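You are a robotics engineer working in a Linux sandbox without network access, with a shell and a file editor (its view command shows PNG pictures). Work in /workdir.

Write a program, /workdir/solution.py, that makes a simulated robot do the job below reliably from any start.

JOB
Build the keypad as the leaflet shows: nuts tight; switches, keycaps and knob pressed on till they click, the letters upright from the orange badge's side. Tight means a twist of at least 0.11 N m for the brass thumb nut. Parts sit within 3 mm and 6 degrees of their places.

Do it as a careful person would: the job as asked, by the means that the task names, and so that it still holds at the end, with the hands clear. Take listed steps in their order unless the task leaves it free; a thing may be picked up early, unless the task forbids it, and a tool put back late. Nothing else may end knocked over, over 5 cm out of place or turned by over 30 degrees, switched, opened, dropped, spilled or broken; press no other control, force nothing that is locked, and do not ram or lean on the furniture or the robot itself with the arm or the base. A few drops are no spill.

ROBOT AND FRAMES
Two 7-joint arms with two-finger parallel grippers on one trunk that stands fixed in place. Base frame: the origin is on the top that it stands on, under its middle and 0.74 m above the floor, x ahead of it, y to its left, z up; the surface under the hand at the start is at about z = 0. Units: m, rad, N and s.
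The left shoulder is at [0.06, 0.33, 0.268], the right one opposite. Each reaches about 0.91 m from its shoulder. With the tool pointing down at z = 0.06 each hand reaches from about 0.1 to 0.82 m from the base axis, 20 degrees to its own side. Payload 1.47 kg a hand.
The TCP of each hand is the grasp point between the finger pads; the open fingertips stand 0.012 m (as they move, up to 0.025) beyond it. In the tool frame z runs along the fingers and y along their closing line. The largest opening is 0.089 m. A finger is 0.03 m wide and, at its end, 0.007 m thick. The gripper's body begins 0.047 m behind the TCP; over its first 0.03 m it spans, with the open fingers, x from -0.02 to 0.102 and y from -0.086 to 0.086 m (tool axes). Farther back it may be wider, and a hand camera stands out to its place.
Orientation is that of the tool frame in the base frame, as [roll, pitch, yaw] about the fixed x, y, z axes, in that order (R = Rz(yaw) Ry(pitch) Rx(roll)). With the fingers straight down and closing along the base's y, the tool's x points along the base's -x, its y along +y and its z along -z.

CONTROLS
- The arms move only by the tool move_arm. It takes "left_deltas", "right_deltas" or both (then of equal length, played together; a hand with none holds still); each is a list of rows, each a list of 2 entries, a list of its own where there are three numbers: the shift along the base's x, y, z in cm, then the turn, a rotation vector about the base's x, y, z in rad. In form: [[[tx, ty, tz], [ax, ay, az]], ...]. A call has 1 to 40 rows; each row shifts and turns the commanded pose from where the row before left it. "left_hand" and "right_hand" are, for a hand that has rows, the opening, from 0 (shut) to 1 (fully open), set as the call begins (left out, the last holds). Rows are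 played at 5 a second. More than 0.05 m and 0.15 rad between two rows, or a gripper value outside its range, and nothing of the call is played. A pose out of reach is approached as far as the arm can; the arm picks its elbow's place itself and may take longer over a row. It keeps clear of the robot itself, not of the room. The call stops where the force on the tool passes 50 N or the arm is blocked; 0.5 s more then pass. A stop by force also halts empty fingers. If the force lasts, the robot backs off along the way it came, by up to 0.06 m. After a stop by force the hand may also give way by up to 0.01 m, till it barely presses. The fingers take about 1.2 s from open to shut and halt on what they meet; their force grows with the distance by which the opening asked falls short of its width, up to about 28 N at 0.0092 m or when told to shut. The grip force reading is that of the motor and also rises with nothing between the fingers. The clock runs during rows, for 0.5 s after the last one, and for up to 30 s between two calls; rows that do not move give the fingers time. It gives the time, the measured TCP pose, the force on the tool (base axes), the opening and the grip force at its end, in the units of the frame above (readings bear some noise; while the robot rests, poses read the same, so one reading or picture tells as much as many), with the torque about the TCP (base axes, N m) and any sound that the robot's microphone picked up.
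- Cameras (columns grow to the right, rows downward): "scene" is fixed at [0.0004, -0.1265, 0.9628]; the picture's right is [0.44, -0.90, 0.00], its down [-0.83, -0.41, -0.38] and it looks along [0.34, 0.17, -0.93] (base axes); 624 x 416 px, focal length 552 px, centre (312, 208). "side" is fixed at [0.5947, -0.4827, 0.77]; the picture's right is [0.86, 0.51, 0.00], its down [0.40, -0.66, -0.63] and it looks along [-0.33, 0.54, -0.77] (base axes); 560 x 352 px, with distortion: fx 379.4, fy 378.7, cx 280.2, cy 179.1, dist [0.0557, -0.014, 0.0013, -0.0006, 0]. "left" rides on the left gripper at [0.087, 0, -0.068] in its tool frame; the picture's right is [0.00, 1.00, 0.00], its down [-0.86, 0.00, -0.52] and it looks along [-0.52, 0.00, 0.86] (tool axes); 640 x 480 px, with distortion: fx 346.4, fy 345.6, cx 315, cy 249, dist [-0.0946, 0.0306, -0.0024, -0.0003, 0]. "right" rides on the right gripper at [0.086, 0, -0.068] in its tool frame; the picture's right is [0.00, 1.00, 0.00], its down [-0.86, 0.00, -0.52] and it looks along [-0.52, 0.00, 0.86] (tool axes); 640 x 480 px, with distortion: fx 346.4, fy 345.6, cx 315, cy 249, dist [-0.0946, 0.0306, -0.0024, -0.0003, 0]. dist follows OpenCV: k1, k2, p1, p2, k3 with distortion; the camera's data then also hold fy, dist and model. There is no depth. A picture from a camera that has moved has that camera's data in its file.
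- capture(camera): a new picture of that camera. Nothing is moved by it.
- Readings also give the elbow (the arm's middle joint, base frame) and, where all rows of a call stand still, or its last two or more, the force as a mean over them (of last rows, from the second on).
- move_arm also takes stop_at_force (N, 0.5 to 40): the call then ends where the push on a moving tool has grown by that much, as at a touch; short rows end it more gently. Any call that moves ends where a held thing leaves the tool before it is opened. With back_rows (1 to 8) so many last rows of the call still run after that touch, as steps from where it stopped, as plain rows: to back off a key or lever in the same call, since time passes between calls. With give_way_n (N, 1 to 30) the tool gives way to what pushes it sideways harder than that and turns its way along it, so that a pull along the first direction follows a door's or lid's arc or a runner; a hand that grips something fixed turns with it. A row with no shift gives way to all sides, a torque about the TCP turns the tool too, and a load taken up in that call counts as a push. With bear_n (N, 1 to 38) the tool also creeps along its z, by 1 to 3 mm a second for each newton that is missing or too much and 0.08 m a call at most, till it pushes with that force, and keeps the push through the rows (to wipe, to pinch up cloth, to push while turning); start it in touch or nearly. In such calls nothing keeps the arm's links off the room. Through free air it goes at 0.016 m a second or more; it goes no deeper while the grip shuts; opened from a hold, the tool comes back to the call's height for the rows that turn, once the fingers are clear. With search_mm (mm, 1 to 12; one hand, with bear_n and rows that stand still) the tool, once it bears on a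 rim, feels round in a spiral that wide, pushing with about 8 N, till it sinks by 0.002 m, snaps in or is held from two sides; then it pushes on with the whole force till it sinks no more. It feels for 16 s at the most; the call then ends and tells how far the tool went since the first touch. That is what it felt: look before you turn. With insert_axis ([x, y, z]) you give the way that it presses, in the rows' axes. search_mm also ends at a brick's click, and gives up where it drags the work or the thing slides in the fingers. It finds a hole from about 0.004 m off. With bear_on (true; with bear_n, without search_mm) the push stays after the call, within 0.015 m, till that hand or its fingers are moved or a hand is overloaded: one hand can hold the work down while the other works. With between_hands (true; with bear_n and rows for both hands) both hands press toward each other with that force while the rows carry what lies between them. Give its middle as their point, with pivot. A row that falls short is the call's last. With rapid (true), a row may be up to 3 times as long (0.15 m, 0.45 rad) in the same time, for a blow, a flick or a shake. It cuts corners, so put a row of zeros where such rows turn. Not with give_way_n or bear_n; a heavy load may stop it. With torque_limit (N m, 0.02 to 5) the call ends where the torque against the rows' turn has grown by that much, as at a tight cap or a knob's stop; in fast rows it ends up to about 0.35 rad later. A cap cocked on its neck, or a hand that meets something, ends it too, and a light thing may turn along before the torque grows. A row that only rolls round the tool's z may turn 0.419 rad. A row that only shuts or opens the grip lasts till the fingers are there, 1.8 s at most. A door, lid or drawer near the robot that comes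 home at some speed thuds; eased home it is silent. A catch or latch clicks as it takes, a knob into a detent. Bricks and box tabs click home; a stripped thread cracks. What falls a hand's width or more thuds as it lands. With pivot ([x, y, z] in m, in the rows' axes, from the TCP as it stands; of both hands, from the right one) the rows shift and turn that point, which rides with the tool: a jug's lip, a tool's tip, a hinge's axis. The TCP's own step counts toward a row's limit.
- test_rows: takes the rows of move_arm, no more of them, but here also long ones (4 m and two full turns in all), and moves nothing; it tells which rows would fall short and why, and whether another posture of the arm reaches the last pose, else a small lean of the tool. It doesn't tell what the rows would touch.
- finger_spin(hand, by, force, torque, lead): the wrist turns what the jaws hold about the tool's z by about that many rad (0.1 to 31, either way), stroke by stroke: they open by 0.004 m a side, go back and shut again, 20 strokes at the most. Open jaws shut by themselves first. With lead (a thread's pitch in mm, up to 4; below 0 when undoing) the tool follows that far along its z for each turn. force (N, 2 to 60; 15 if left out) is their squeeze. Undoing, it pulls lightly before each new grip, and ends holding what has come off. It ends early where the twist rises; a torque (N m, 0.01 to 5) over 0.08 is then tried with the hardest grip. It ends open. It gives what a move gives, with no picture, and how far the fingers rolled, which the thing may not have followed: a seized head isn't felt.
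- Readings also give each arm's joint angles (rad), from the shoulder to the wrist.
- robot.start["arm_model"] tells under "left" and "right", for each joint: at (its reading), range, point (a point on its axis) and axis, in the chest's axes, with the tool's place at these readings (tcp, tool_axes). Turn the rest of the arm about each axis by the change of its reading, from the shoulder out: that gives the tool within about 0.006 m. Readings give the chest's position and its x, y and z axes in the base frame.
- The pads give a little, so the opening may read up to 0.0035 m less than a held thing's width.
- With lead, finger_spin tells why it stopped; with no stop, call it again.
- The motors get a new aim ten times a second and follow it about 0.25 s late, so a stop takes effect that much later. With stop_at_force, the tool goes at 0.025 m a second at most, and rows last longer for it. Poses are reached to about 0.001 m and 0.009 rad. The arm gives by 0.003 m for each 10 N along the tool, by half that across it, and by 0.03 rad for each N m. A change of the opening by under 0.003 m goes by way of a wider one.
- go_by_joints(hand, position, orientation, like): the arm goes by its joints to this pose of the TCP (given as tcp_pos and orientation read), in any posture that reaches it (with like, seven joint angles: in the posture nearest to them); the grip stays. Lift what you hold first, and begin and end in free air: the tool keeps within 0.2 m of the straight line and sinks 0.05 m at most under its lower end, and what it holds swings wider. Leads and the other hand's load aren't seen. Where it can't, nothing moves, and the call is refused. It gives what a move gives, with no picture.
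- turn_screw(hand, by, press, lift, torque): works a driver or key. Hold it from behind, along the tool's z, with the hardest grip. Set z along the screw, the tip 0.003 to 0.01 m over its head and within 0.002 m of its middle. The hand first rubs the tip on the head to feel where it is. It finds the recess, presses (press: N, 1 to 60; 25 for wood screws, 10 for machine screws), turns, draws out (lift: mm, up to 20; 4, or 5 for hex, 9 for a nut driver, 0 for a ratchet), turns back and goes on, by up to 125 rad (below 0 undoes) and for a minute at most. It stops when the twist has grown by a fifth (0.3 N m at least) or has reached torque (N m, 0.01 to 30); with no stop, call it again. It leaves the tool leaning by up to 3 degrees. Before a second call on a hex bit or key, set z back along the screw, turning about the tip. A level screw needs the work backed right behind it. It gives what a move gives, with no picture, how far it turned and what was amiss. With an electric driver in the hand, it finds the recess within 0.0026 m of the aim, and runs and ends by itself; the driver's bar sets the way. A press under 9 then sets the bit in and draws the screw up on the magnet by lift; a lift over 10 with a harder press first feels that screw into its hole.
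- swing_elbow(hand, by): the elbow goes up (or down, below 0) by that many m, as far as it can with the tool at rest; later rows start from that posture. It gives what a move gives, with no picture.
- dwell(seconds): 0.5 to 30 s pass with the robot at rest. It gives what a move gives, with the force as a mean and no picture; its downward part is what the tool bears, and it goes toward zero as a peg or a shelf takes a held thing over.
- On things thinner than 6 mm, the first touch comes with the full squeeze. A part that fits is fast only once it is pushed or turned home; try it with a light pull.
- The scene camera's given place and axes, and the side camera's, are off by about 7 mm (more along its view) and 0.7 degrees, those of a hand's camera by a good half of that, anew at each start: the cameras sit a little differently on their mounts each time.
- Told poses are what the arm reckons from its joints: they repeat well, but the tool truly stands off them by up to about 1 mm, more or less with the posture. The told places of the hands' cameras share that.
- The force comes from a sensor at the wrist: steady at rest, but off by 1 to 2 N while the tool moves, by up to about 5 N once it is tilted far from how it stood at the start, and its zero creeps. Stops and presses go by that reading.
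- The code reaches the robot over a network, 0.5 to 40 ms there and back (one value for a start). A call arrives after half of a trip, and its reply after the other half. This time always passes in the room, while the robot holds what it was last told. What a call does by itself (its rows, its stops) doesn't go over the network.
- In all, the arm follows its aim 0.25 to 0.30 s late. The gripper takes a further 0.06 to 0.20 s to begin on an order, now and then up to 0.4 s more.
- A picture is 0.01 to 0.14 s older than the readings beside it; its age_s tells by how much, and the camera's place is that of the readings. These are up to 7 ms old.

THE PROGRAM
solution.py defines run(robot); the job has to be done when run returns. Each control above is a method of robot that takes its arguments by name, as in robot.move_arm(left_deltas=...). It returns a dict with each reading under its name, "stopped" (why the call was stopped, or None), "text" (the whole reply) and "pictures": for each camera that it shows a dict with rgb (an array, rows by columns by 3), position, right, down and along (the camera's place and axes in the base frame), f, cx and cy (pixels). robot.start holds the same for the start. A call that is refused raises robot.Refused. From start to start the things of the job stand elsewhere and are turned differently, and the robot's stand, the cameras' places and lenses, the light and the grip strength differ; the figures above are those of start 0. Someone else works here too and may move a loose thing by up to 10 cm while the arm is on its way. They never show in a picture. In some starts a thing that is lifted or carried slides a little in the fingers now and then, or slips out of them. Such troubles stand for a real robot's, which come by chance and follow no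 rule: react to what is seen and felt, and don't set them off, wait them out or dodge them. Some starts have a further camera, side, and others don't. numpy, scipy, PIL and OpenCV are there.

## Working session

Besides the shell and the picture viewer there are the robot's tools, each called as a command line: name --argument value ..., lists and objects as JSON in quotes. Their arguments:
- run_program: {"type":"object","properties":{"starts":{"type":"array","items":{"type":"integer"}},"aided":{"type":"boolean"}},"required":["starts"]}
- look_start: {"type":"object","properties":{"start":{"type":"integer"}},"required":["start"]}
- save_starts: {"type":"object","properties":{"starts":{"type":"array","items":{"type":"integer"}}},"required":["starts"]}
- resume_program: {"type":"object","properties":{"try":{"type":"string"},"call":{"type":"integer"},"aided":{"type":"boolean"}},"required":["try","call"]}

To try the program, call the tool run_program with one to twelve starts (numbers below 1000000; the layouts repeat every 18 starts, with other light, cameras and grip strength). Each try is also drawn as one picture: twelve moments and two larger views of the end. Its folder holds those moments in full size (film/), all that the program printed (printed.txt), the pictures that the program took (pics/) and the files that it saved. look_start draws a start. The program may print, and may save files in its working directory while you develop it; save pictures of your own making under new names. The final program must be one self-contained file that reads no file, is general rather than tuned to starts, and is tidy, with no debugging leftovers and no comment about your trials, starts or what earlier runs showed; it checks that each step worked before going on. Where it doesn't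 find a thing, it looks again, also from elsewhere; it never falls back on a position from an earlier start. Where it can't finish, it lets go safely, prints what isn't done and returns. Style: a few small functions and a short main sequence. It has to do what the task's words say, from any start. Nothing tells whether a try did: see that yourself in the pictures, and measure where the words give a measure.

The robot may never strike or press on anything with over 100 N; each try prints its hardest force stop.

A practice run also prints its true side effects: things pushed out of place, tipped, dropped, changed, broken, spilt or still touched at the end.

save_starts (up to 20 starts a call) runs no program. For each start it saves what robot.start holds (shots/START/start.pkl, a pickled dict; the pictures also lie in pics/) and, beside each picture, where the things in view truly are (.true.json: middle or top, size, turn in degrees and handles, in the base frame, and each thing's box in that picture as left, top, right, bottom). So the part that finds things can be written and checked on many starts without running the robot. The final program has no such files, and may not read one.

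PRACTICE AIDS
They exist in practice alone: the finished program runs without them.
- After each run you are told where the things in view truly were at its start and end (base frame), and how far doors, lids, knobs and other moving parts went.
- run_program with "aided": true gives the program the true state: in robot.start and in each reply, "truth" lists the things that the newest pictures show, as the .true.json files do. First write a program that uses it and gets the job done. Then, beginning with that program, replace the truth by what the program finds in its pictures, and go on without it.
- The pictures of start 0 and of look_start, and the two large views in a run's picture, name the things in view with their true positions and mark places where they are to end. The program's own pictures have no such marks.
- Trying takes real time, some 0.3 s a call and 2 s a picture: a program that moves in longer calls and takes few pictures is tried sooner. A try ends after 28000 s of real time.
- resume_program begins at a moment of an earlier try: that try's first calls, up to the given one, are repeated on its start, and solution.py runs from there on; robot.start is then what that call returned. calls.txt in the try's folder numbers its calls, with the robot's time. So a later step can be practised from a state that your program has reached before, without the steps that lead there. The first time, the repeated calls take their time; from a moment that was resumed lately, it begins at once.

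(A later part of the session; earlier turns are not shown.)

```bash
cd /workdir; d=$(ls -d runs/*_start0 | tail -1); echo $d; sed -e 's/ q \[[^]]*\]//; s/travel [0-9.]* \[[^]]*\]/travel/; s/ T \[[^]]*\]//; s/  */ /g' $d/out.txt | cut -c1-260 | tail -n +10
```

```text
runs/006_start0
line r [249.7 -99.9 149.8] e [-0.3 0.1 -0.2] [-2. 0. -1.] F [0.0, -0.2, -0.2] w 0.0221 0.0 t 17.1 []
mount right [ 1.882 -1.101 -8.848] 0.16231619725773855 559
truth keypad circuit board [0.234, -0.191, 0.018] 1.0 0 [0.008, 0.028]
truth foam strip [0.413, 0.12, 0.019] -90.0 0 [0.017, 0.02]
truth keypad base [0.315, 0.05, 0.022] -90.0 0 [0.008, 0.035]
travel r [413. 120.5 127. ] e [ 0. 0.5 -0.017] [-5. 2. 5.] F [-0.2, 0.4, -0.1] w 0.0221 0.1 t 20.1 []
line r [412.8 120.3 126.8] e [-0.2 0.3 -0.217] [-5. 2. -4.] F [-0.5, 0.0, -0.1] w 0.0601 0.0 t 21.5 []
foam [413.057 120.445 17.371] [ 0. -0.02 -90.08] 0.9994765
line r [412.8 120.3 126.8] e [-0.2 0.3 -0.217] [-5. 2. -4.] F [-0.1, -0.1, -0.3] w 0.052 0.1 t 22.5 []
line r [413.4 120.1 45.8] e [ 0.343 -0.345 0.411] [-2. -0. -2.] F [-0.2, -0.2, 0.3] w 0.052 0.1 t 23.7 []
line r [412.6 120.4 37.3] e [-0.457 -0.045 -0.089] [-2. -0. -2.] F [0.2, -0.5, 0.0] w 0.052 0.1 t 24.6 []
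line r [412.6 120.3 37.8] e [-0.457 -0.145 0.411] [-3. 2. -2.] F [-0.1, -0.3, 0.2] w 0.0421 6.4 t 25.8 []
line r [412.6 120.3 37.8] e [-0.457 -0.145 0.411] [-3. -0. -2.] F [0.1, -0.1, 0.4] w 0.0421 6.8 t 26.6 []
line r [412.9 120.4 97.5] e [-0.157 -0.045 0.111] [-3. 2. -2.] F [-0.4, 0.1, -0.9] w 0.0421 7.0 t 27.5 []
held [ 0.121 -0.052 19.865] [ 178.68 -0.16 -179.81] 0.9868421
travel r [254.3 49.9 108.9] e [-0.295 -0.034 0.039] [-2. -4. -0.] F [-0.4, 0.1, 0.1] w 0.0421 6.3 t 29.0 []
held [ 0.105 -0.053 19.843] [ 178.54 -0.17 -179.81] 0.9868421
base [315.603 49.744 8.011] [ 0.01 -0.05 -89.95] 0.8369638
line r [316.1 49.7 76.6] e [ 0.95 0.003 -0.249] [-4. 3. -1.] F [-0.7, 0.4, 0.2] w 0.0421 7.1 t 30.3 []
line r [314.8 49.5 56.8] e [-0.35 -0.197 -0.049] [-1. 1. -1.] F [-0.5, -0.1, -0.6] w 0.0421 6.6 t 31.0 []
line r [314.9 49.2 60.4] e [-0.25 -0.497 -0.449] [-1. 1. -1.] F [-0.6, -0.1, 0.1] w 0.0421 7.3 t 31.8 []
line r [315.1 49.7 56.8] e [-0.05 0.003 -0.049] [-1. 1. -1.] F [-0.5, -0.2, -0.5] w 0.0421 6.6 t 32.5 []
line r [315.4 50.2 44.7] e [0.25 0.503 1.851] [ 1. 1. -1.] F [-0.1, -0.4, 0.9] w 0.0421 6.5 t 34.9 stopped in row 8 (right hand): the force on the tool changed by as much as was asked; the commanded pose now lies on the row's line, as far along as the tool got
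line r [315.4 50.2 44.6] e [ 0. 0. -0.1] [0. 0. 0.] F [-0.3, 0.3, 0.2] w 0.0564 0.1 t 36.1 []
line r [315.1 49.5 124.9] e [-0.3 -0.7 0.2] [0. 0. 0.] F [-0.3, -0.1, -0.1] w 0.0564 0.0 t 37.3 []
truth foam strip [0.315, 0.05, 0.022] -90.0 0 [0.02, 0.023]
truth keypad circuit board [0.234, -0.191, 0.018] 1.0 0 [0.008, 0.028]
truth keypad base [0.315, 0.05, 0.022] -90.0 0 [0.008, 0.035]
travel r [ 234.3 -190.8 121.3] e [ 0.3 0.2 -0.017] [ 1. -4. -2.] F [-0.2, 0.1, 0.2] w 0.0564 0.0 t 40.2 []
line r [ 234.3 -190.7 121.3] e [ 0.3 0.3 -0.017] [ 1. -4. -2.] F [-0.2, 0.2, 0.0] w 0.0603 0.2 t 41.5 []
circuit board [ 233.896 -190.816 8.296] [ 0.01 -0.04 1.42] 0.96779054
line r [ 234.3 -190.7 121.2] e [ 0.3 0.3 -0.117] [ 1. -4. -2.] F [-0.4, 0.1, 0.0] w 0.0525 0.1 t 42.6 []
line r [ 233.8 -191.3 39.7] e [-0.096 -0.484 0.086] [-4. 2. -0.] F [-0.5, 0.1, -0.3] w 0.0525 0.0 t 43.7 []
line r [ 234.1 -191.1 31.6] e [ 0.204 -0.284 -0.014] [-2. -2. -0.] F [-0.2, 0.1, 0.0] w 0.0525 0.1 t 44.7 []
line r [ 234.8 -190.1 33.9] e [0.904 0.716 2.286] [ 1. -4. -2.] F [-0.2, -0.7, 5.2] w 0.0359 0.1 t 46.6 []
line r [ 234.9 -190.1 33.9] e [1.004 0.716 2.286] [ 1. -4. -2.] F [-0.5, -0.6, 5.0] w 0.0359 0.0 t 47.4 []
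line r [ 233.6 -191.4 91.9] e [-0.296 -0.584 0.286] [ 2. -5. -2.] F [0.2, -0.2, 0.2] w 0.0359 0.1 t 48.3 []
held [ 0.694 -1.755 24.655] [-179.76 -0.12 179.9 ] 0.22930318
travel r [256.7 49.8 116.8] e [-0.155 0.445 0.151] [-3. 1. -0.] F [-0.4, 0.5, 0.1] w 0.0359 0.1 t 51.4 []
held [ 0.437 -1.165 24.597] [ 179.54 -0.27 -179.84] 0.38561234
base [315.276 50.03 9.264] [ 0.08 -0.01 -89.93] 0.8261567
line r [316.7 49.4 82.6] e [ 0.453 -0.314 -0.272] [ 1. 0. -3.] F [-0.4, 0.1, 0.2] w 0.0359 0.0 t 52.8 []
line r [316.7 50. 62.8] e [ 0.453 0.286 -0.072] [ 3. 0. -4.] F [-0.1, 0.4, 0.3] w 0.0359 0.1 t 53.6 []
line r [316.2 49.7 67.1] e [-0.047 -0.014 0.228] [ 1. 0. -3.] F [-0.4, 0.2, -0.3] w 0.0359 0.0 t 54.3 []
line r [316.3 49.5 62.8] e [ 0.053 -0.214 -0.072] [ 1. 0. -3.] F [-0.2, -0.2, 0.0] w 0.0359 0.1 t 55.1 []
line r [316.2 49.8 48.4] e [-0.047 0.086 0.028] [ 1. 0. -3.] F [0.0, -0.3, 0.1] w 0.0359 0.0 t 57.3 []
line r [316.3 49.8 48.4] e [0.053 0.086 0.028] [ 1. 0. -3.] F [-0.1, -0.2, 0.0] w 0.0559 0.1 t 58.5 []
line r [315.8 49.4 128.4] e [-0.447 -0.314 0.028] [ 3. -1. -3.] F [-0.5, 0.0, -0.1] w 0.0559 0.1 t 59.7 []
truth keypad circuit board [0.234, -0.191, 0.018] 1.0 0 [0.008, 0.028]
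travel r [ 299.8 -349.9 199.9] e [-0.2 0.1 -0.1] [ 2. -0. -4.] F [-0.2, -0.2, -0.4] w 0.0559 0.0 t 64.2 []
truth switch plate [0.335, 0.288, 0.02] 0.0 0 [0.017, 0.022]
truth keypad base [0.315, 0.05, 0.022] -90.0 0 [0.008, 0.035]
travel l [335.2 288.4 128.6] e [ 0.2 0.4 -0.417] [4. 0. 2.] F [0.0, -0.2, 0.5] w 0.0221 0.0 t 70.6 []
line l [335.2 288.2 129.4] e [0.2 0.2 0.383] [4. 0. 2.] F [0.1, -0.2, -0.1] w 0.0601 0.0 t 72.0 []
plate [334.672 287.44 17.218] [-0. 0.17 -0.04] 0.9872881
line l [335.2 288.2 129.3] e [0.2 0.2 0.283] [4. 0. 2.] F [0.2, -0.3, 0.1] w 0.052 0.1 t 73.1 []
line l [334.1 287.4 47.1] e [-0.572 -0.04 -0.136] [6. 0. 4.] F [0.1, -0.5, 0.3] w 0.052 0.1 t 74.4 []
line l [334.8 287.3 39. ] e [ 0.128 -0.14 -0.236] [4. 0. 4.] F [0.3, 0.1, 0.4] w 0.052 0.0 t 75.3 []
line l [334.7 287.3 39. ] e [ 0.028 -0.14 -0.236] [6. 0. 4.] F [-0.1, -0.3, 0.7] w 0.0421 16.8 t 76.5 []
line l [334.7 287.3 39. ] e [ 0.028 -0.14 -0.236] [6. 0. 4.] F [-0.1, -0.4, 0.6] w 0.0421 16.6 t 77.3 []
line l [334.4 287.5 99.4] e [-0.272 0.06 0.164] [6. 0. 2.] F [0.4, -0.5, -0.7] w 0.0421 16.1 t 78.2 []
held [ 0.184 -0.004 21.703] [ 179.91 -0.02 -179.87] 0.9189042
travel l [254.8 49.8 114.8] e [-0.169 -0.024 -0.503] [ 0. 2. -4.] F [0.2, 0.1, -0.8] w 0.0421 16.4 t 85.0 []
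held [ 0.155 0.015 21.774] [ 179.75 0.04 -179.89] 0.9133069
base [314.891 49.568 7.914] [ 0.08 -0.07 -89.66] 0.7201228
line l [314.9 50.1 77.9] e [ 0.116 0.703 -0.788] [ 1. 5. -1.] F [0.0, 0.1, -0.3] w 0.0421 16.0 t 86.5 []
line l [314.1 49.8 58.6] e [-0.684 0.403 -0.088] [ 1. 5. -1.] F [-0.6, 0.1, -0.8] w 0.0421 16.7 t 87.2 []
line l [314.1 49.7 62.2] e [-0.684 0.303 -0.488] [-1. 5. -1.] F [-0.2, -0.1, -0.8] w 0.0421 15.7 t 88.0 []
line l [314.4 49.6 58.7] e [-0.384 0.203 0.012] [ 1. 5. -1.] F [0.0, -0.3, -0.5] w 0.0421 16.4 t 88.8 []
line l [314.1 49.6 62.8] e [-0.684 0.203 0.112] [-1. 5. -1.] F [0.1, -0.1, -0.8] w 0.0421 16.5 t 89.5 []
line l [314.4 49.6 58.6] e [-0.384 0.203 -0.088] [ 1. 5. -1.] F [0.2, -0.2, -0.2] w 0.0421 15.8 t 90.3 []
line l [314.4 49.6 62.6] e [-0.384 0.203 -0.088] [-1. 5. -1.] F [0.1, 0.0, -0.8] w 0.0421 16.5 t 91.1 []
line l [314.3 49.3 59. ] e [-0.484 -0.097 0.312] [ 1. 5. -1.] F [0.2, -0.3, -0.5] w 0.0421 16.2 t 91.8 []
line l [314.7 49.7 55.7] e [-0.084 0.303 9.912] [ 1. 4. -3.] F [0.7, 0.1, -0.7] w 0.0421 16.6 t 93.2 stopped in row 4 (left hand): the force on the tool changed by as much as was asked; the commanded pose now lies on the row's line, as far along as the tool go
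line l [314.7 49.5 56.4] e [ 0. -0.2 0.7] [0. 0. 0.] F [0.3, 0.0, 0.1] w 0.0556 0.1 t 94.4 []
line l [314.2 49.8 136.1] e [-0.5 0.1 0.4] [-2. -0. 0.] F [0.2, 0.1, -0.1] w 0.0556 0.1 t 95.6 []
truth switch plate [0.315, 0.05, 0.026] -90.0 0 [0.023, 0.028]
```

```bash
cd /workdir; ls -la . dev tmp runs; wc -l dev/*.py
```

```text
.:
total 60
drwxr-xr-x  8 agent agent  4096 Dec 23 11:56 .
drwxr-xr-x 22 root  root   4096 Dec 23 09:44 ..
drwxr-xr-x  2 agent agent  4096 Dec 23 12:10 dev
drwxr-xr-x  2 agent agent  4096 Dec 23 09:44 pics
drwxr-xr-x 10 agent agent  4096 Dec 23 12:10 runs
drwxr-xr-x 20 agent agent  4096 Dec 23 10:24 shots
-rw-r--r--  1 agent agent 23339 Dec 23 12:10 solution.py
drwxr-xr-x  3 agent agent  4096 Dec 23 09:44 start0
drwxr-xr-x  2 agent agent  4096 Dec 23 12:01 tmp

dev:
total 100
drwxr-xr-x 2 agent agent 4096 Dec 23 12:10 .
drwxr-xr-x 8 agent agent 4096 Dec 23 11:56 ..
-rw-r--r-- 1 agent agent 1531 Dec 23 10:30 ba.py
-rw-r--r-- 1 agent agent 2304 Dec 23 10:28 base0.py
-rw-r--r-- 1 agent agent 3058 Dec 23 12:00 cal1.py
-rw-r--r-- 1 agent agent  776 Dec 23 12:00 cal2.py
-rw-r--r-- 1 agent agent 2333 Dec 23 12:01 cal3.py
-rw-r--r-- 1 agent agent 4370 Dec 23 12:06 cal4.py
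-rw-r--r-- 1 agent agent 1081 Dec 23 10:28 e1.py
-rw-r--r-- 1 agent agent 2057 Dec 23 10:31 e2.py
-rw-r--r-- 1 agent agent  772 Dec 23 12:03 e3.py
-rw-r--r-- 1 agent agent 2339 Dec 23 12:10 e4.py
-rw-r--r-- 1 agent agent 5274 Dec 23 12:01 fitdev.py
-rw-r--r-- 1 agent agent 1190 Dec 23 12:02 kin0.py
-rw-r--r-- 1 agent agent 1582 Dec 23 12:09 load.py
-rw-r--r-- 1 agent agent 4506 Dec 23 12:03 m0.py
-rw-r--r-- 1 agent agent 2242 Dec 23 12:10 m1.py
-rw-r--r-- 1 agent agent 6438 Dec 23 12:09 p1_geometry.py
-rw-r--r-- 1 agent agent 7814 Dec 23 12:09 p2_view.py
-rw-r--r-- 1 agent agent  833 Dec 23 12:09 t.py

runs:
total 40
drwxr-xr-x 10 agent agent 4096 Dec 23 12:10 .
drwxr-xr-x  8 agent agent 4096 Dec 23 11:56 ..
drwxr-xr-x  4 agent agent 4096 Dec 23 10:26 002_start0
drwxr-xr-x  4 agent agent 4096 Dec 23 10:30 003_start0
drwxr-xr-x  4 agent agent 4096 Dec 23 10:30 003_start16
drwxr-xr-x  4 agent agent 4096 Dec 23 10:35 004_start0
drwxr-xr-x  4 agent agent 4096 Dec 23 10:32 004_start17
drwxr-xr-x  4 agent agent 4096 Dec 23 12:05 005_start0
drwxr-xr-x  4 agent agent 4096 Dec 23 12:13 006_start0
drwxr-xr-x  4 agent agent 4096 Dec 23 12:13 006_start4

tmp:
total 7576
drwxr-xr-x 2 agent agent    4096 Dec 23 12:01 .
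drwxr-xr-x 8 agent agent    4096 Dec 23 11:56 ..
-rw-r--r-- 1 agent agent  602798 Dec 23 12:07 a.png
-rw-r--r-- 1 agent agent     924 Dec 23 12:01 finger.pkl
-rw-r--r-- 1 agent agent     446 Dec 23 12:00 mounts.pkl
-rw-r--r-- 1 agent agent 2410670 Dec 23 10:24 scenes0.png
-rw-r--r-- 1 agent agent 2270621 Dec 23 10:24 scenes1.png
-rw-r--r-- 1 agent agent 2443104 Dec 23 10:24 scenes2.png
-rw-r--r-- 1 agent agent     659 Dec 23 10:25 truth.py
   26 dev/ba.py
   40 dev/base0.py
   58 dev/cal1.py
   11 dev/cal2.py
   44 dev/cal3.py
   55 dev/cal4.py
   27 dev/e1.py
   43 dev/e2.py
   16 dev/e3.py
   43 dev/e4.py
   98 dev/fitdev.py
   22 dev/kin0.py
   21 dev/load.py
   71 dev/m0.py
   37 dev/m1.py
  153 dev/p1_geometry.py
  139 dev/p2_view.py
   16 dev/t.py
  920 total
```

```bash
cd /workdir; cat dev/p1_geometry.py dev/p2_view.py
```

```text
import cv2
import numpy as np
from scipy.spatial import ConvexHull
from scipy.spatial.transform import Rotation

MM = 0.001
X, Y, Z = np.eye(3)


# ---------------------------------------------------------------- poses

def pose(at=(0, 0, 0), turn=(0, 0, 0)):
    """A 4x4 pose from a place and a rotation vector or matrix."""
    T = np.eye(4)
    turn = np.asarray(turn, float)
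    T[:3, :3] = turn if turn.ndim == 2 else cv2.Rodrigues(turn)[0]
    T[:3, 3] = at
    return T


def inv(T):
    return pose(-T[:3, :3].T @ T[:3, 3], T[:3, :3].T)


def apply(T, points):
    return np.asarray(points, float) @ T[:3, :3].T + T[:3, 3]


def rotvec(R):
    return Rotation.from_matrix(R).as_rotvec()


def unit(v):
    return v / np.maximum(np.linalg.norm(v, axis=-1, keepdims=True), 1e-12)


def grid(*axes):
    return np.stack(np.meshgrid(*axes, indexing='ij'), -1).reshape(-1, len(axes))


# ---------------------------------------------------------------- shapes

def ring(z, w, d=None, corner=0.0, at=(0, 0)):
    """A rounded rectangle w by d at height z, all in mm; a circle if d is None."""
    if d is None:
        a = np.linspace(0, 2 * np.pi, 24, endpoint=False)
        xy = w / 2 * 1.004 * np.c_[np.cos(a), np.sin(a)]
    else:
        xy = np.array([(sx * (w / 2 - corner + corner * np.cos(a)), sy * (d / 2 - corner + corner * np.sin(a)))
                       for sx in (-1, 1) for sy in (-1, 1) for a in np.linspace(0, np.pi / 2, 5)])
    return np.c_[xy + at, np.full(len(xy), z)] * MM


class Solid:
    """A convex body of one paint: the hull of some points."""

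    def __init__(self, paint, *points):
        hull = ConvexHull(np.unique(np.vstack(points).round(7), axis=0))
        self.paint, self.corners = paint, hull.points[hull.vertices]
        self.faces, self.normals = hull.points[hull.simplices], hull.equations[:, :3]
        self.planes = np.unique(hull.equations.round(7), axis=0)
        f, k = np.nonzero(hull.neighbors > np.arange(len(hull.simplices))[:, None])
        sides = np.stack([self.normals[f], self.normals[hull.neighbors[f, k]]], 1)
        ends = np.stack([self.faces[f, (k + 1) % 3], self.faces[f, (k + 2) % 3]], 1)
        bend = (sides[:, 0] * sides[:, 1]).sum(1)
        self.sides, self.ends, self.sharp = sides[bend < 0.9999], ends[bend < 0.9999], bend[bend < 0.9999] < 0.8

    def edges(self, eye, step):
        """Points and directions along the outline and the creases that face the eye."""
        facing = np.einsum('ijk,ik->ij', self.sides, eye - self.ends[:, 0]) > 0
        ends = self.ends[(facing.sum(1) == 1) | (facing.all(1) & self.sharp)]
        run = ends[:, 1] - ends[:, 0]
        length = np.linalg.norm(run, axis=1)
        total = np.cumsum(length)
        marks = np.arange(step / 2, total[-1], step) if len(ends) else np.zeros(0)
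        i = np.searchsorted(total, marks)
        return ends[i, 1] - run[i] * ((total[i] - marks) / length[i])[:, None], unit(run[i])

    def hides(self, eye, points, margin=-0.02 * MM):
        """Which points lie behind or inside the body, grown by the margin."""
        n, c = self.planes[:, :3], self.planes[:, 3] - margin
        start = eye @ n.T + c
        rate = points @ n.T + c - start
        t = -start / np.where(np.abs(rate) < 1e-12, 1e-12, rate)
        return np.where(rate < 0, t, 0).max(-1) < np.minimum(np.where(rate >= 0, t, 1).min(-1), 1)


def prism(paint, z0, z1, *outline, **where):
    return Solid(paint, ring(z0, *outline, **where), ring(z1, *outline, **where))


def mark(paint, z, *outline, **where):
    """A hole or a print on a face at height z."""
    return prism(paint, z - 0.015, z + 0.015, *outline, **where)


# The parts, each with its origin in the middle of its underside. x runs along the row of keys
# (the reading direction) and y away from the badge.
STUDS = [(-87, 7), (87, 7)]
KEYS = [(-58 + 21 * i, 0) for i in range(5)]
SHAFT = (55, 0)
CAPS = ['red', 'green', 'yellow', 'blue', 'white']


def strip(paint, thickness):
    return [prism(paint, 0, thickness, 196, 42, 3)] + [mark('hole', thickness, 5.5, at=at) for at in STUDS]


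def keycap(paint):
    return [Solid(paint, ring(0, 18, 18, 1.3), ring(8.5, 17.5, 17.5, 1.6), ring(12, 15.2, 15.2, 1.7)),
            mark('hole', 0, 5.6, 5.6)]


SHAPES = {
    'base': [prism('metal', 0, 10.8, 199.6, 51.4, 4)]
            + [Solid('metal', ring(11, 4.8, at=at), ring(25.5, 4.8, at=at), ring(26.6, 3, at=at)) for at in STUDS],
    'foam': strip('foam', 3),
    'circuit board': strip('circuit', 1.6)
                     + [prism('metal', 1.6, 5.8, 12, 12, at=SHAFT), prism('metal', 5.8, 19, 6, at=SHAFT)],
    'plate': strip('purple', 5) + [mark('hole', 5, 14, 14, at=at) for at in KEYS] + [mark('hole', 5, 14.7, 14.7, at=SHAFT)],
    'nut': [prism('brass', 0, 3, 12.5), Solid('brass', ring(3, 17.7), ring(9.8, 17.7), ring(10.6, 16)),
            mark('hole', 10.6, 5.6), mark('hole', 0, 5.6)],
    'switch': [prism('black', 0, 4.4, 13.8, 13.8), prism('black', 4.4, 5, 15.4, 15.4),
               Solid('grey', ring(5, 14.7, 14.7, 1), ring(9.6, 14.2, 14.2, 1), ring(10.9, 12.4, 12.4, 1)),
               prism('stem', 10.9, 11.5, 6.5, 6.5), prism('stem', 11.5, 15.6, 3.8, 3.8, 1.5)],
    'knob': [prism('black', 0, 16, 18), mark('silver', 16, 15), mark('hole', 0, 6.5)],
    **{colour: keycap(colour) for colour in CAPS},
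}


# The gripper. A finger's origin is in the middle of its pad's end, with y pointing outward.

def finger_plate(y0, y1, y1_behind, width, z0, z1, corner):
    pad = ring(y0, width, z0 - z1, corner, at=(0, (z0 + z1) / 2))[:, [0, 2, 1]]
    back = pad.copy()
    back[:, 1] = np.interp(pad[:, 2] / MM, [z1, z0], [y1_behind, y1]) * MM
    return Solid('finger', pad, back)


FINGER = [finger_plate(0, 2, 2, 28, -1, -37.1, 0.6), finger_plate(2, 6.7, 8.35, 32.6, 0, -38, 3),
          finger_plate(5, 13.85, 13.95, 16.9, -11.1, -45, 0.3),
          Solid('finger', *[ring(x, 11.9, at=(10.95, -45.4))[:, [2, 0, 1]] for x in (-13.8, 13.8)])]
LINKAGE = Solid('finger', np.array([(x, y, z) for x in (-15, 15) for y, z in
                                    ((3, -44), (18, -45), (42, -58), (42, -85), (-12, -85))]) * MM)


def tip_reach(width):
    """How far the fingertips stand beyond the TCP at this opening."""
    return -31.9 * MM + np.sqrt((56.3 * MM) ** 2 - (width / 2 - 8.6 * MM) ** 2)


def finger_poses(width):
    return [pose(turn=a * Z) @ pose([0, width / 2, tip_reach(width)]) for a in (0, np.pi)]


# ---------------------------------------------------------------- pictures

def sample(image, uv, how=cv2.INTER_LINEAR):
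    """The image's values at pixel places of any shape."""
    flat = np.asarray(uv, np.float32).reshape(-1, 2)
    block = np.resize(flat, (len(flat) // 512 + 1, 512, 2))
    values = cv2.remap(image, block, None, how, borderMode=cv2.BORDER_REPLICATE)
    return values.reshape(-1, *image.shape[2:])[:len(flat)].reshape(*np.shape(uv)[:-1], *image.shape[2:])


class View:
    """A hand camera's picture, with the pose of the tool that carried the camera."""

    def __init__(self, picture, tool, mount, width):
        self.rgb = picture['rgb'].astype(np.float32)
        self.focal = np.array([picture['f'], picture.get('fy', picture['f'])])
        self.centre = np.array([picture['cx'], picture['cy']])
        self.dist = np.array(picture.get('dist', np.zeros(5)))
        self.tool, self.camera, self.width = tool, tool @ mount, width
        self.eye = self.camera[:3, 3]
        self.blockers = [(tool @ F, FINGER + [LINKAGE]) for F in finger_poses(width)]

    def project(self, points):
        q = (points - self.eye) @ self.camera[:3, :3]
        x, y = (np.clip(q[..., k] / np.maximum(q[..., 2], 1e-3), -1.6, 1.6) for k in (0, 1))
        k1, k2, p1, p2, k3 = self.dist
        r2 = x * x + y * y
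        gain = 1 + r2 * (k1 + r2 * (k2 + r2 * k3))
        return np.stack([x * gain + 2 * p1 * x * y + p2 * (r2 + 2 * x * x),
                         y * gain + p1 * (r2 + 2 * y * y) + 2 * p2 * x * y], -1) * self.focal + self.centre

    def shows(self, uv, border=5):
        return ((uv > border) & (uv < np.array(self.rgb.shape[1::-1]) - 1 - border)).all(-1)

    def edge_points(self, shape, T, step, blockers):
        """The shape's visible edge points in its own frame, with their pixels and normals there."""
        eye, found = apply(inv(T), self.eye), []
        for solid in shape:
            points, along = solid.edges(eye, step)
            seen = np.ones(len(points), bool)
            for other in shape:
                if other is not solid:
                    seen &= ~other.hides(eye, points)
            found.append(np.c_[points, along][seen])
        found = np.vstack(found)
        for B, solids in blockers:
            for solid in solids:
                found = found[~solid.hides(apply(inv(B), self.eye), apply(inv(B) @ T, found[:, :3]), 0.7 * MM)]
        uv = self.project(apply(T, found[:, :3]))
        run = unit(self.project(apply(T, found[:, :3] + 0.1 * MM * found[:, 3:])) - uv)
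        seen = self.shows(uv)
        return found[seen, :3], uv[seen], np.c_[run[:, 1], -run[:, 0]][seen]

    def nearest_edges(self, uv, normal, radius):
        """The shift along each normal to the picture's edge there, and that edge's strength."""
        steps = np.arange(-radius - 1, radius + 1.1, 0.5)
        line = uv[:, None] + steps[:, None] * normal[:, None]
        across = np.c_[-normal[:, 1], normal[:, 0]][:, None]
        profile = sum(sample(self.rgb, line + k * across, cv2.INTER_CUBIC) for k in (-1, 0, 1)) / 3
        slope = np.linalg.norm(profile[:, 2:] - profile[:, :-2], axis=2)
        slope /= np.sqrt(profile[:, 1:-1].mean((1, 2)) / 80 + 0.1)[:, None]
        before, peak, after, steps = slope[:, :-2], slope[:, 1:-1], slope[:, 2:], steps[2:-2]
        merit = np.sqrt(peak) * (peak >= before) * (peak > after) * np.exp(-(steps / radius) ** 2)
        best = np.arange(len(uv)), merit.argmax(1)
        bend = np.minimum(before[best] - 2 * peak[best] + after[best], -1e-6)
        shift = steps[best[1]] + np.clip(0.25 * (before[best] - after[best]) / bend, -0.5, 0.5)
        return shift, peak[best] * (merit[best] > 0)


def edge_equations(view, shape, T, radius, step, blockers, frame):
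    """Rows that tie a small motion of the frame (on which the shape rides) to the picture's edges."""
    points, uv, normal = view.edge_points(shape, T, step, blockers)
    shift, strength = view.nearest_edges(uv, normal, radius)
    points = apply(inv(frame) @ T, points)
    rate = np.stack([((view.project(apply(frame, points + 1e-5 * e)) - uv) * normal).sum(1) / 1e-5 for e in (X, Y, Z)], 1)
    return np.c_[rate, np.cross(points, rate)], shift, np.clip(strength / 12, 0, 1) ** 2, uv, normal


def robust_step(J, shift, weight, radius, slack, moved):
    """The motion that best explains the shifts, held back by the slack around the first guess."""
    stiffness, step = 1 / np.square(slack), np.zeros(len(slack))
    for scale in (1.0, 0.6, 0.4, 0.3, 0.25, 0.25):
        w = weight / (1 + ((shift - J @ step) / (scale * radius)) ** 2) ** 2 / (0.5 * radius) ** 2
        step = np.linalg.solve(J.T @ (J * w[:, None]) + np.diag(stiffness), J.T @ (w * shift) - stiffness * moved)
    return step


def fit_edges(views, shape, T, slack, radii=(5, 4, 3, 2, 2), step=1 * MM, blockers=()):
    """Refines a pose on the pictures' edges. Returns it and the share of its edges that were found."""
    moved, share = np.zeros(6), 0.0
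    for radius in radii:
        rows = [edge_equations(v, shape, T, radius, step, v.blockers + list(blockers), T)[:3] for v in views]
        J, shift, weight = (np.concatenate(a) for a in zip(*rows))
        if len(shift) < 12:
            return T, 0.0
        change = robust_step(J, shift, weight, radius, slack, moved)
        T, moved = T @ pose(change[:3], change[3:]), moved + change
        share = np.mean(weight * (np.abs(shift - J @ change) < 0.9))
    return T, share


def fit_mount(shots, mount):
    """Finds where the camera truly sits on the hand from the outlines of the hand's own fingers.
    Shots are (picture, opening). Returns the mount and the median miss in pixels."""
    slack, moved = [4 * MM] * 3 + [0.005] * 3, np.zeros(6)
    for radius in (30, 24, 18, 12, 8, 5, 3, 2, 2, 2):
        rows = []
        for picture, width in shots:
            view = View(picture, np.eye(4), mount, width)
            view.rgb = np.clip(view.rgb, 0, 255)
            for F in finger_poses(width):
                J, shift, weight, uv, normal = edge_equations(view, FINGER, F, radius, 1.5 * MM, [], mount)
                shift, weight = finger_outline(view, F, uv, normal, radius)
                rows.append((J, shift, weight))
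        J, shift, weight = (np.concatenate(a) for a in zip(*rows))
        change = robust_step(-J, shift, weight, radius, slack, moved)
        mount, moved = mount @ pose(change[:3], change[3:]), moved + change
    return mount, np.median(np.abs(shift + J @ change)[weight > 0.5]), (weight > 0.5).sum()


def finger_outline(view, F, uv, normal, radius):
    """Like nearest_edges, but only for the finger's outline: steps from dark to bright."""
    mask = np.zeros(view.rgb.shape[:2], np.float32)
    for solid in FINGER:
        cv2.fillConvexPoly(mask, cv2.convexHull(view.project(apply(F, solid.corners)).round().astype(np.int32)), 1)
    outward = sample(mask, uv - 2.5 * normal) - sample(mask, uv + 2.5 * normal)
    steps = np.arange(-radius - 3, radius + 3.1, 0.5)
    sign = np.where(outward < 0, -1, 1)
    grey = sample(view.rgb, uv[:, None] + steps[:, None] * (sign[:, None] * normal)[:, None], cv2.INTER_CUBIC).mean(2)
    inside, outside, rise = grey[:, :-12], grey[:, 12:], grey[:, 7:-5] - grey[:, 5:-7]
    merit = rise / (inside + 20) * (outside > 1.5 * inside + 8)
    best = np.clip(merit.argmax(1), 1, merit.shape[1] - 2)
    i = np.arange(len(uv))
    best = np.clip(best + np.stack([rise[i, best + k] for k in (-1, 0, 1)]).argmax(0) - 1, 1, merit.shape[1] - 2)
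    before, peak, after = (rise[i, best + k] for k in (-1, 0, 1))
    shift = steps[6:-6][best] + np.clip(0.25 * (before - after) / np.minimum(before - 2 * peak + after, -1e-6), -0.5, 0.5)
    return sign * shift, (np.abs(outward) > 0.9) * (merit[i, best] > 0.1) * 1.0
```

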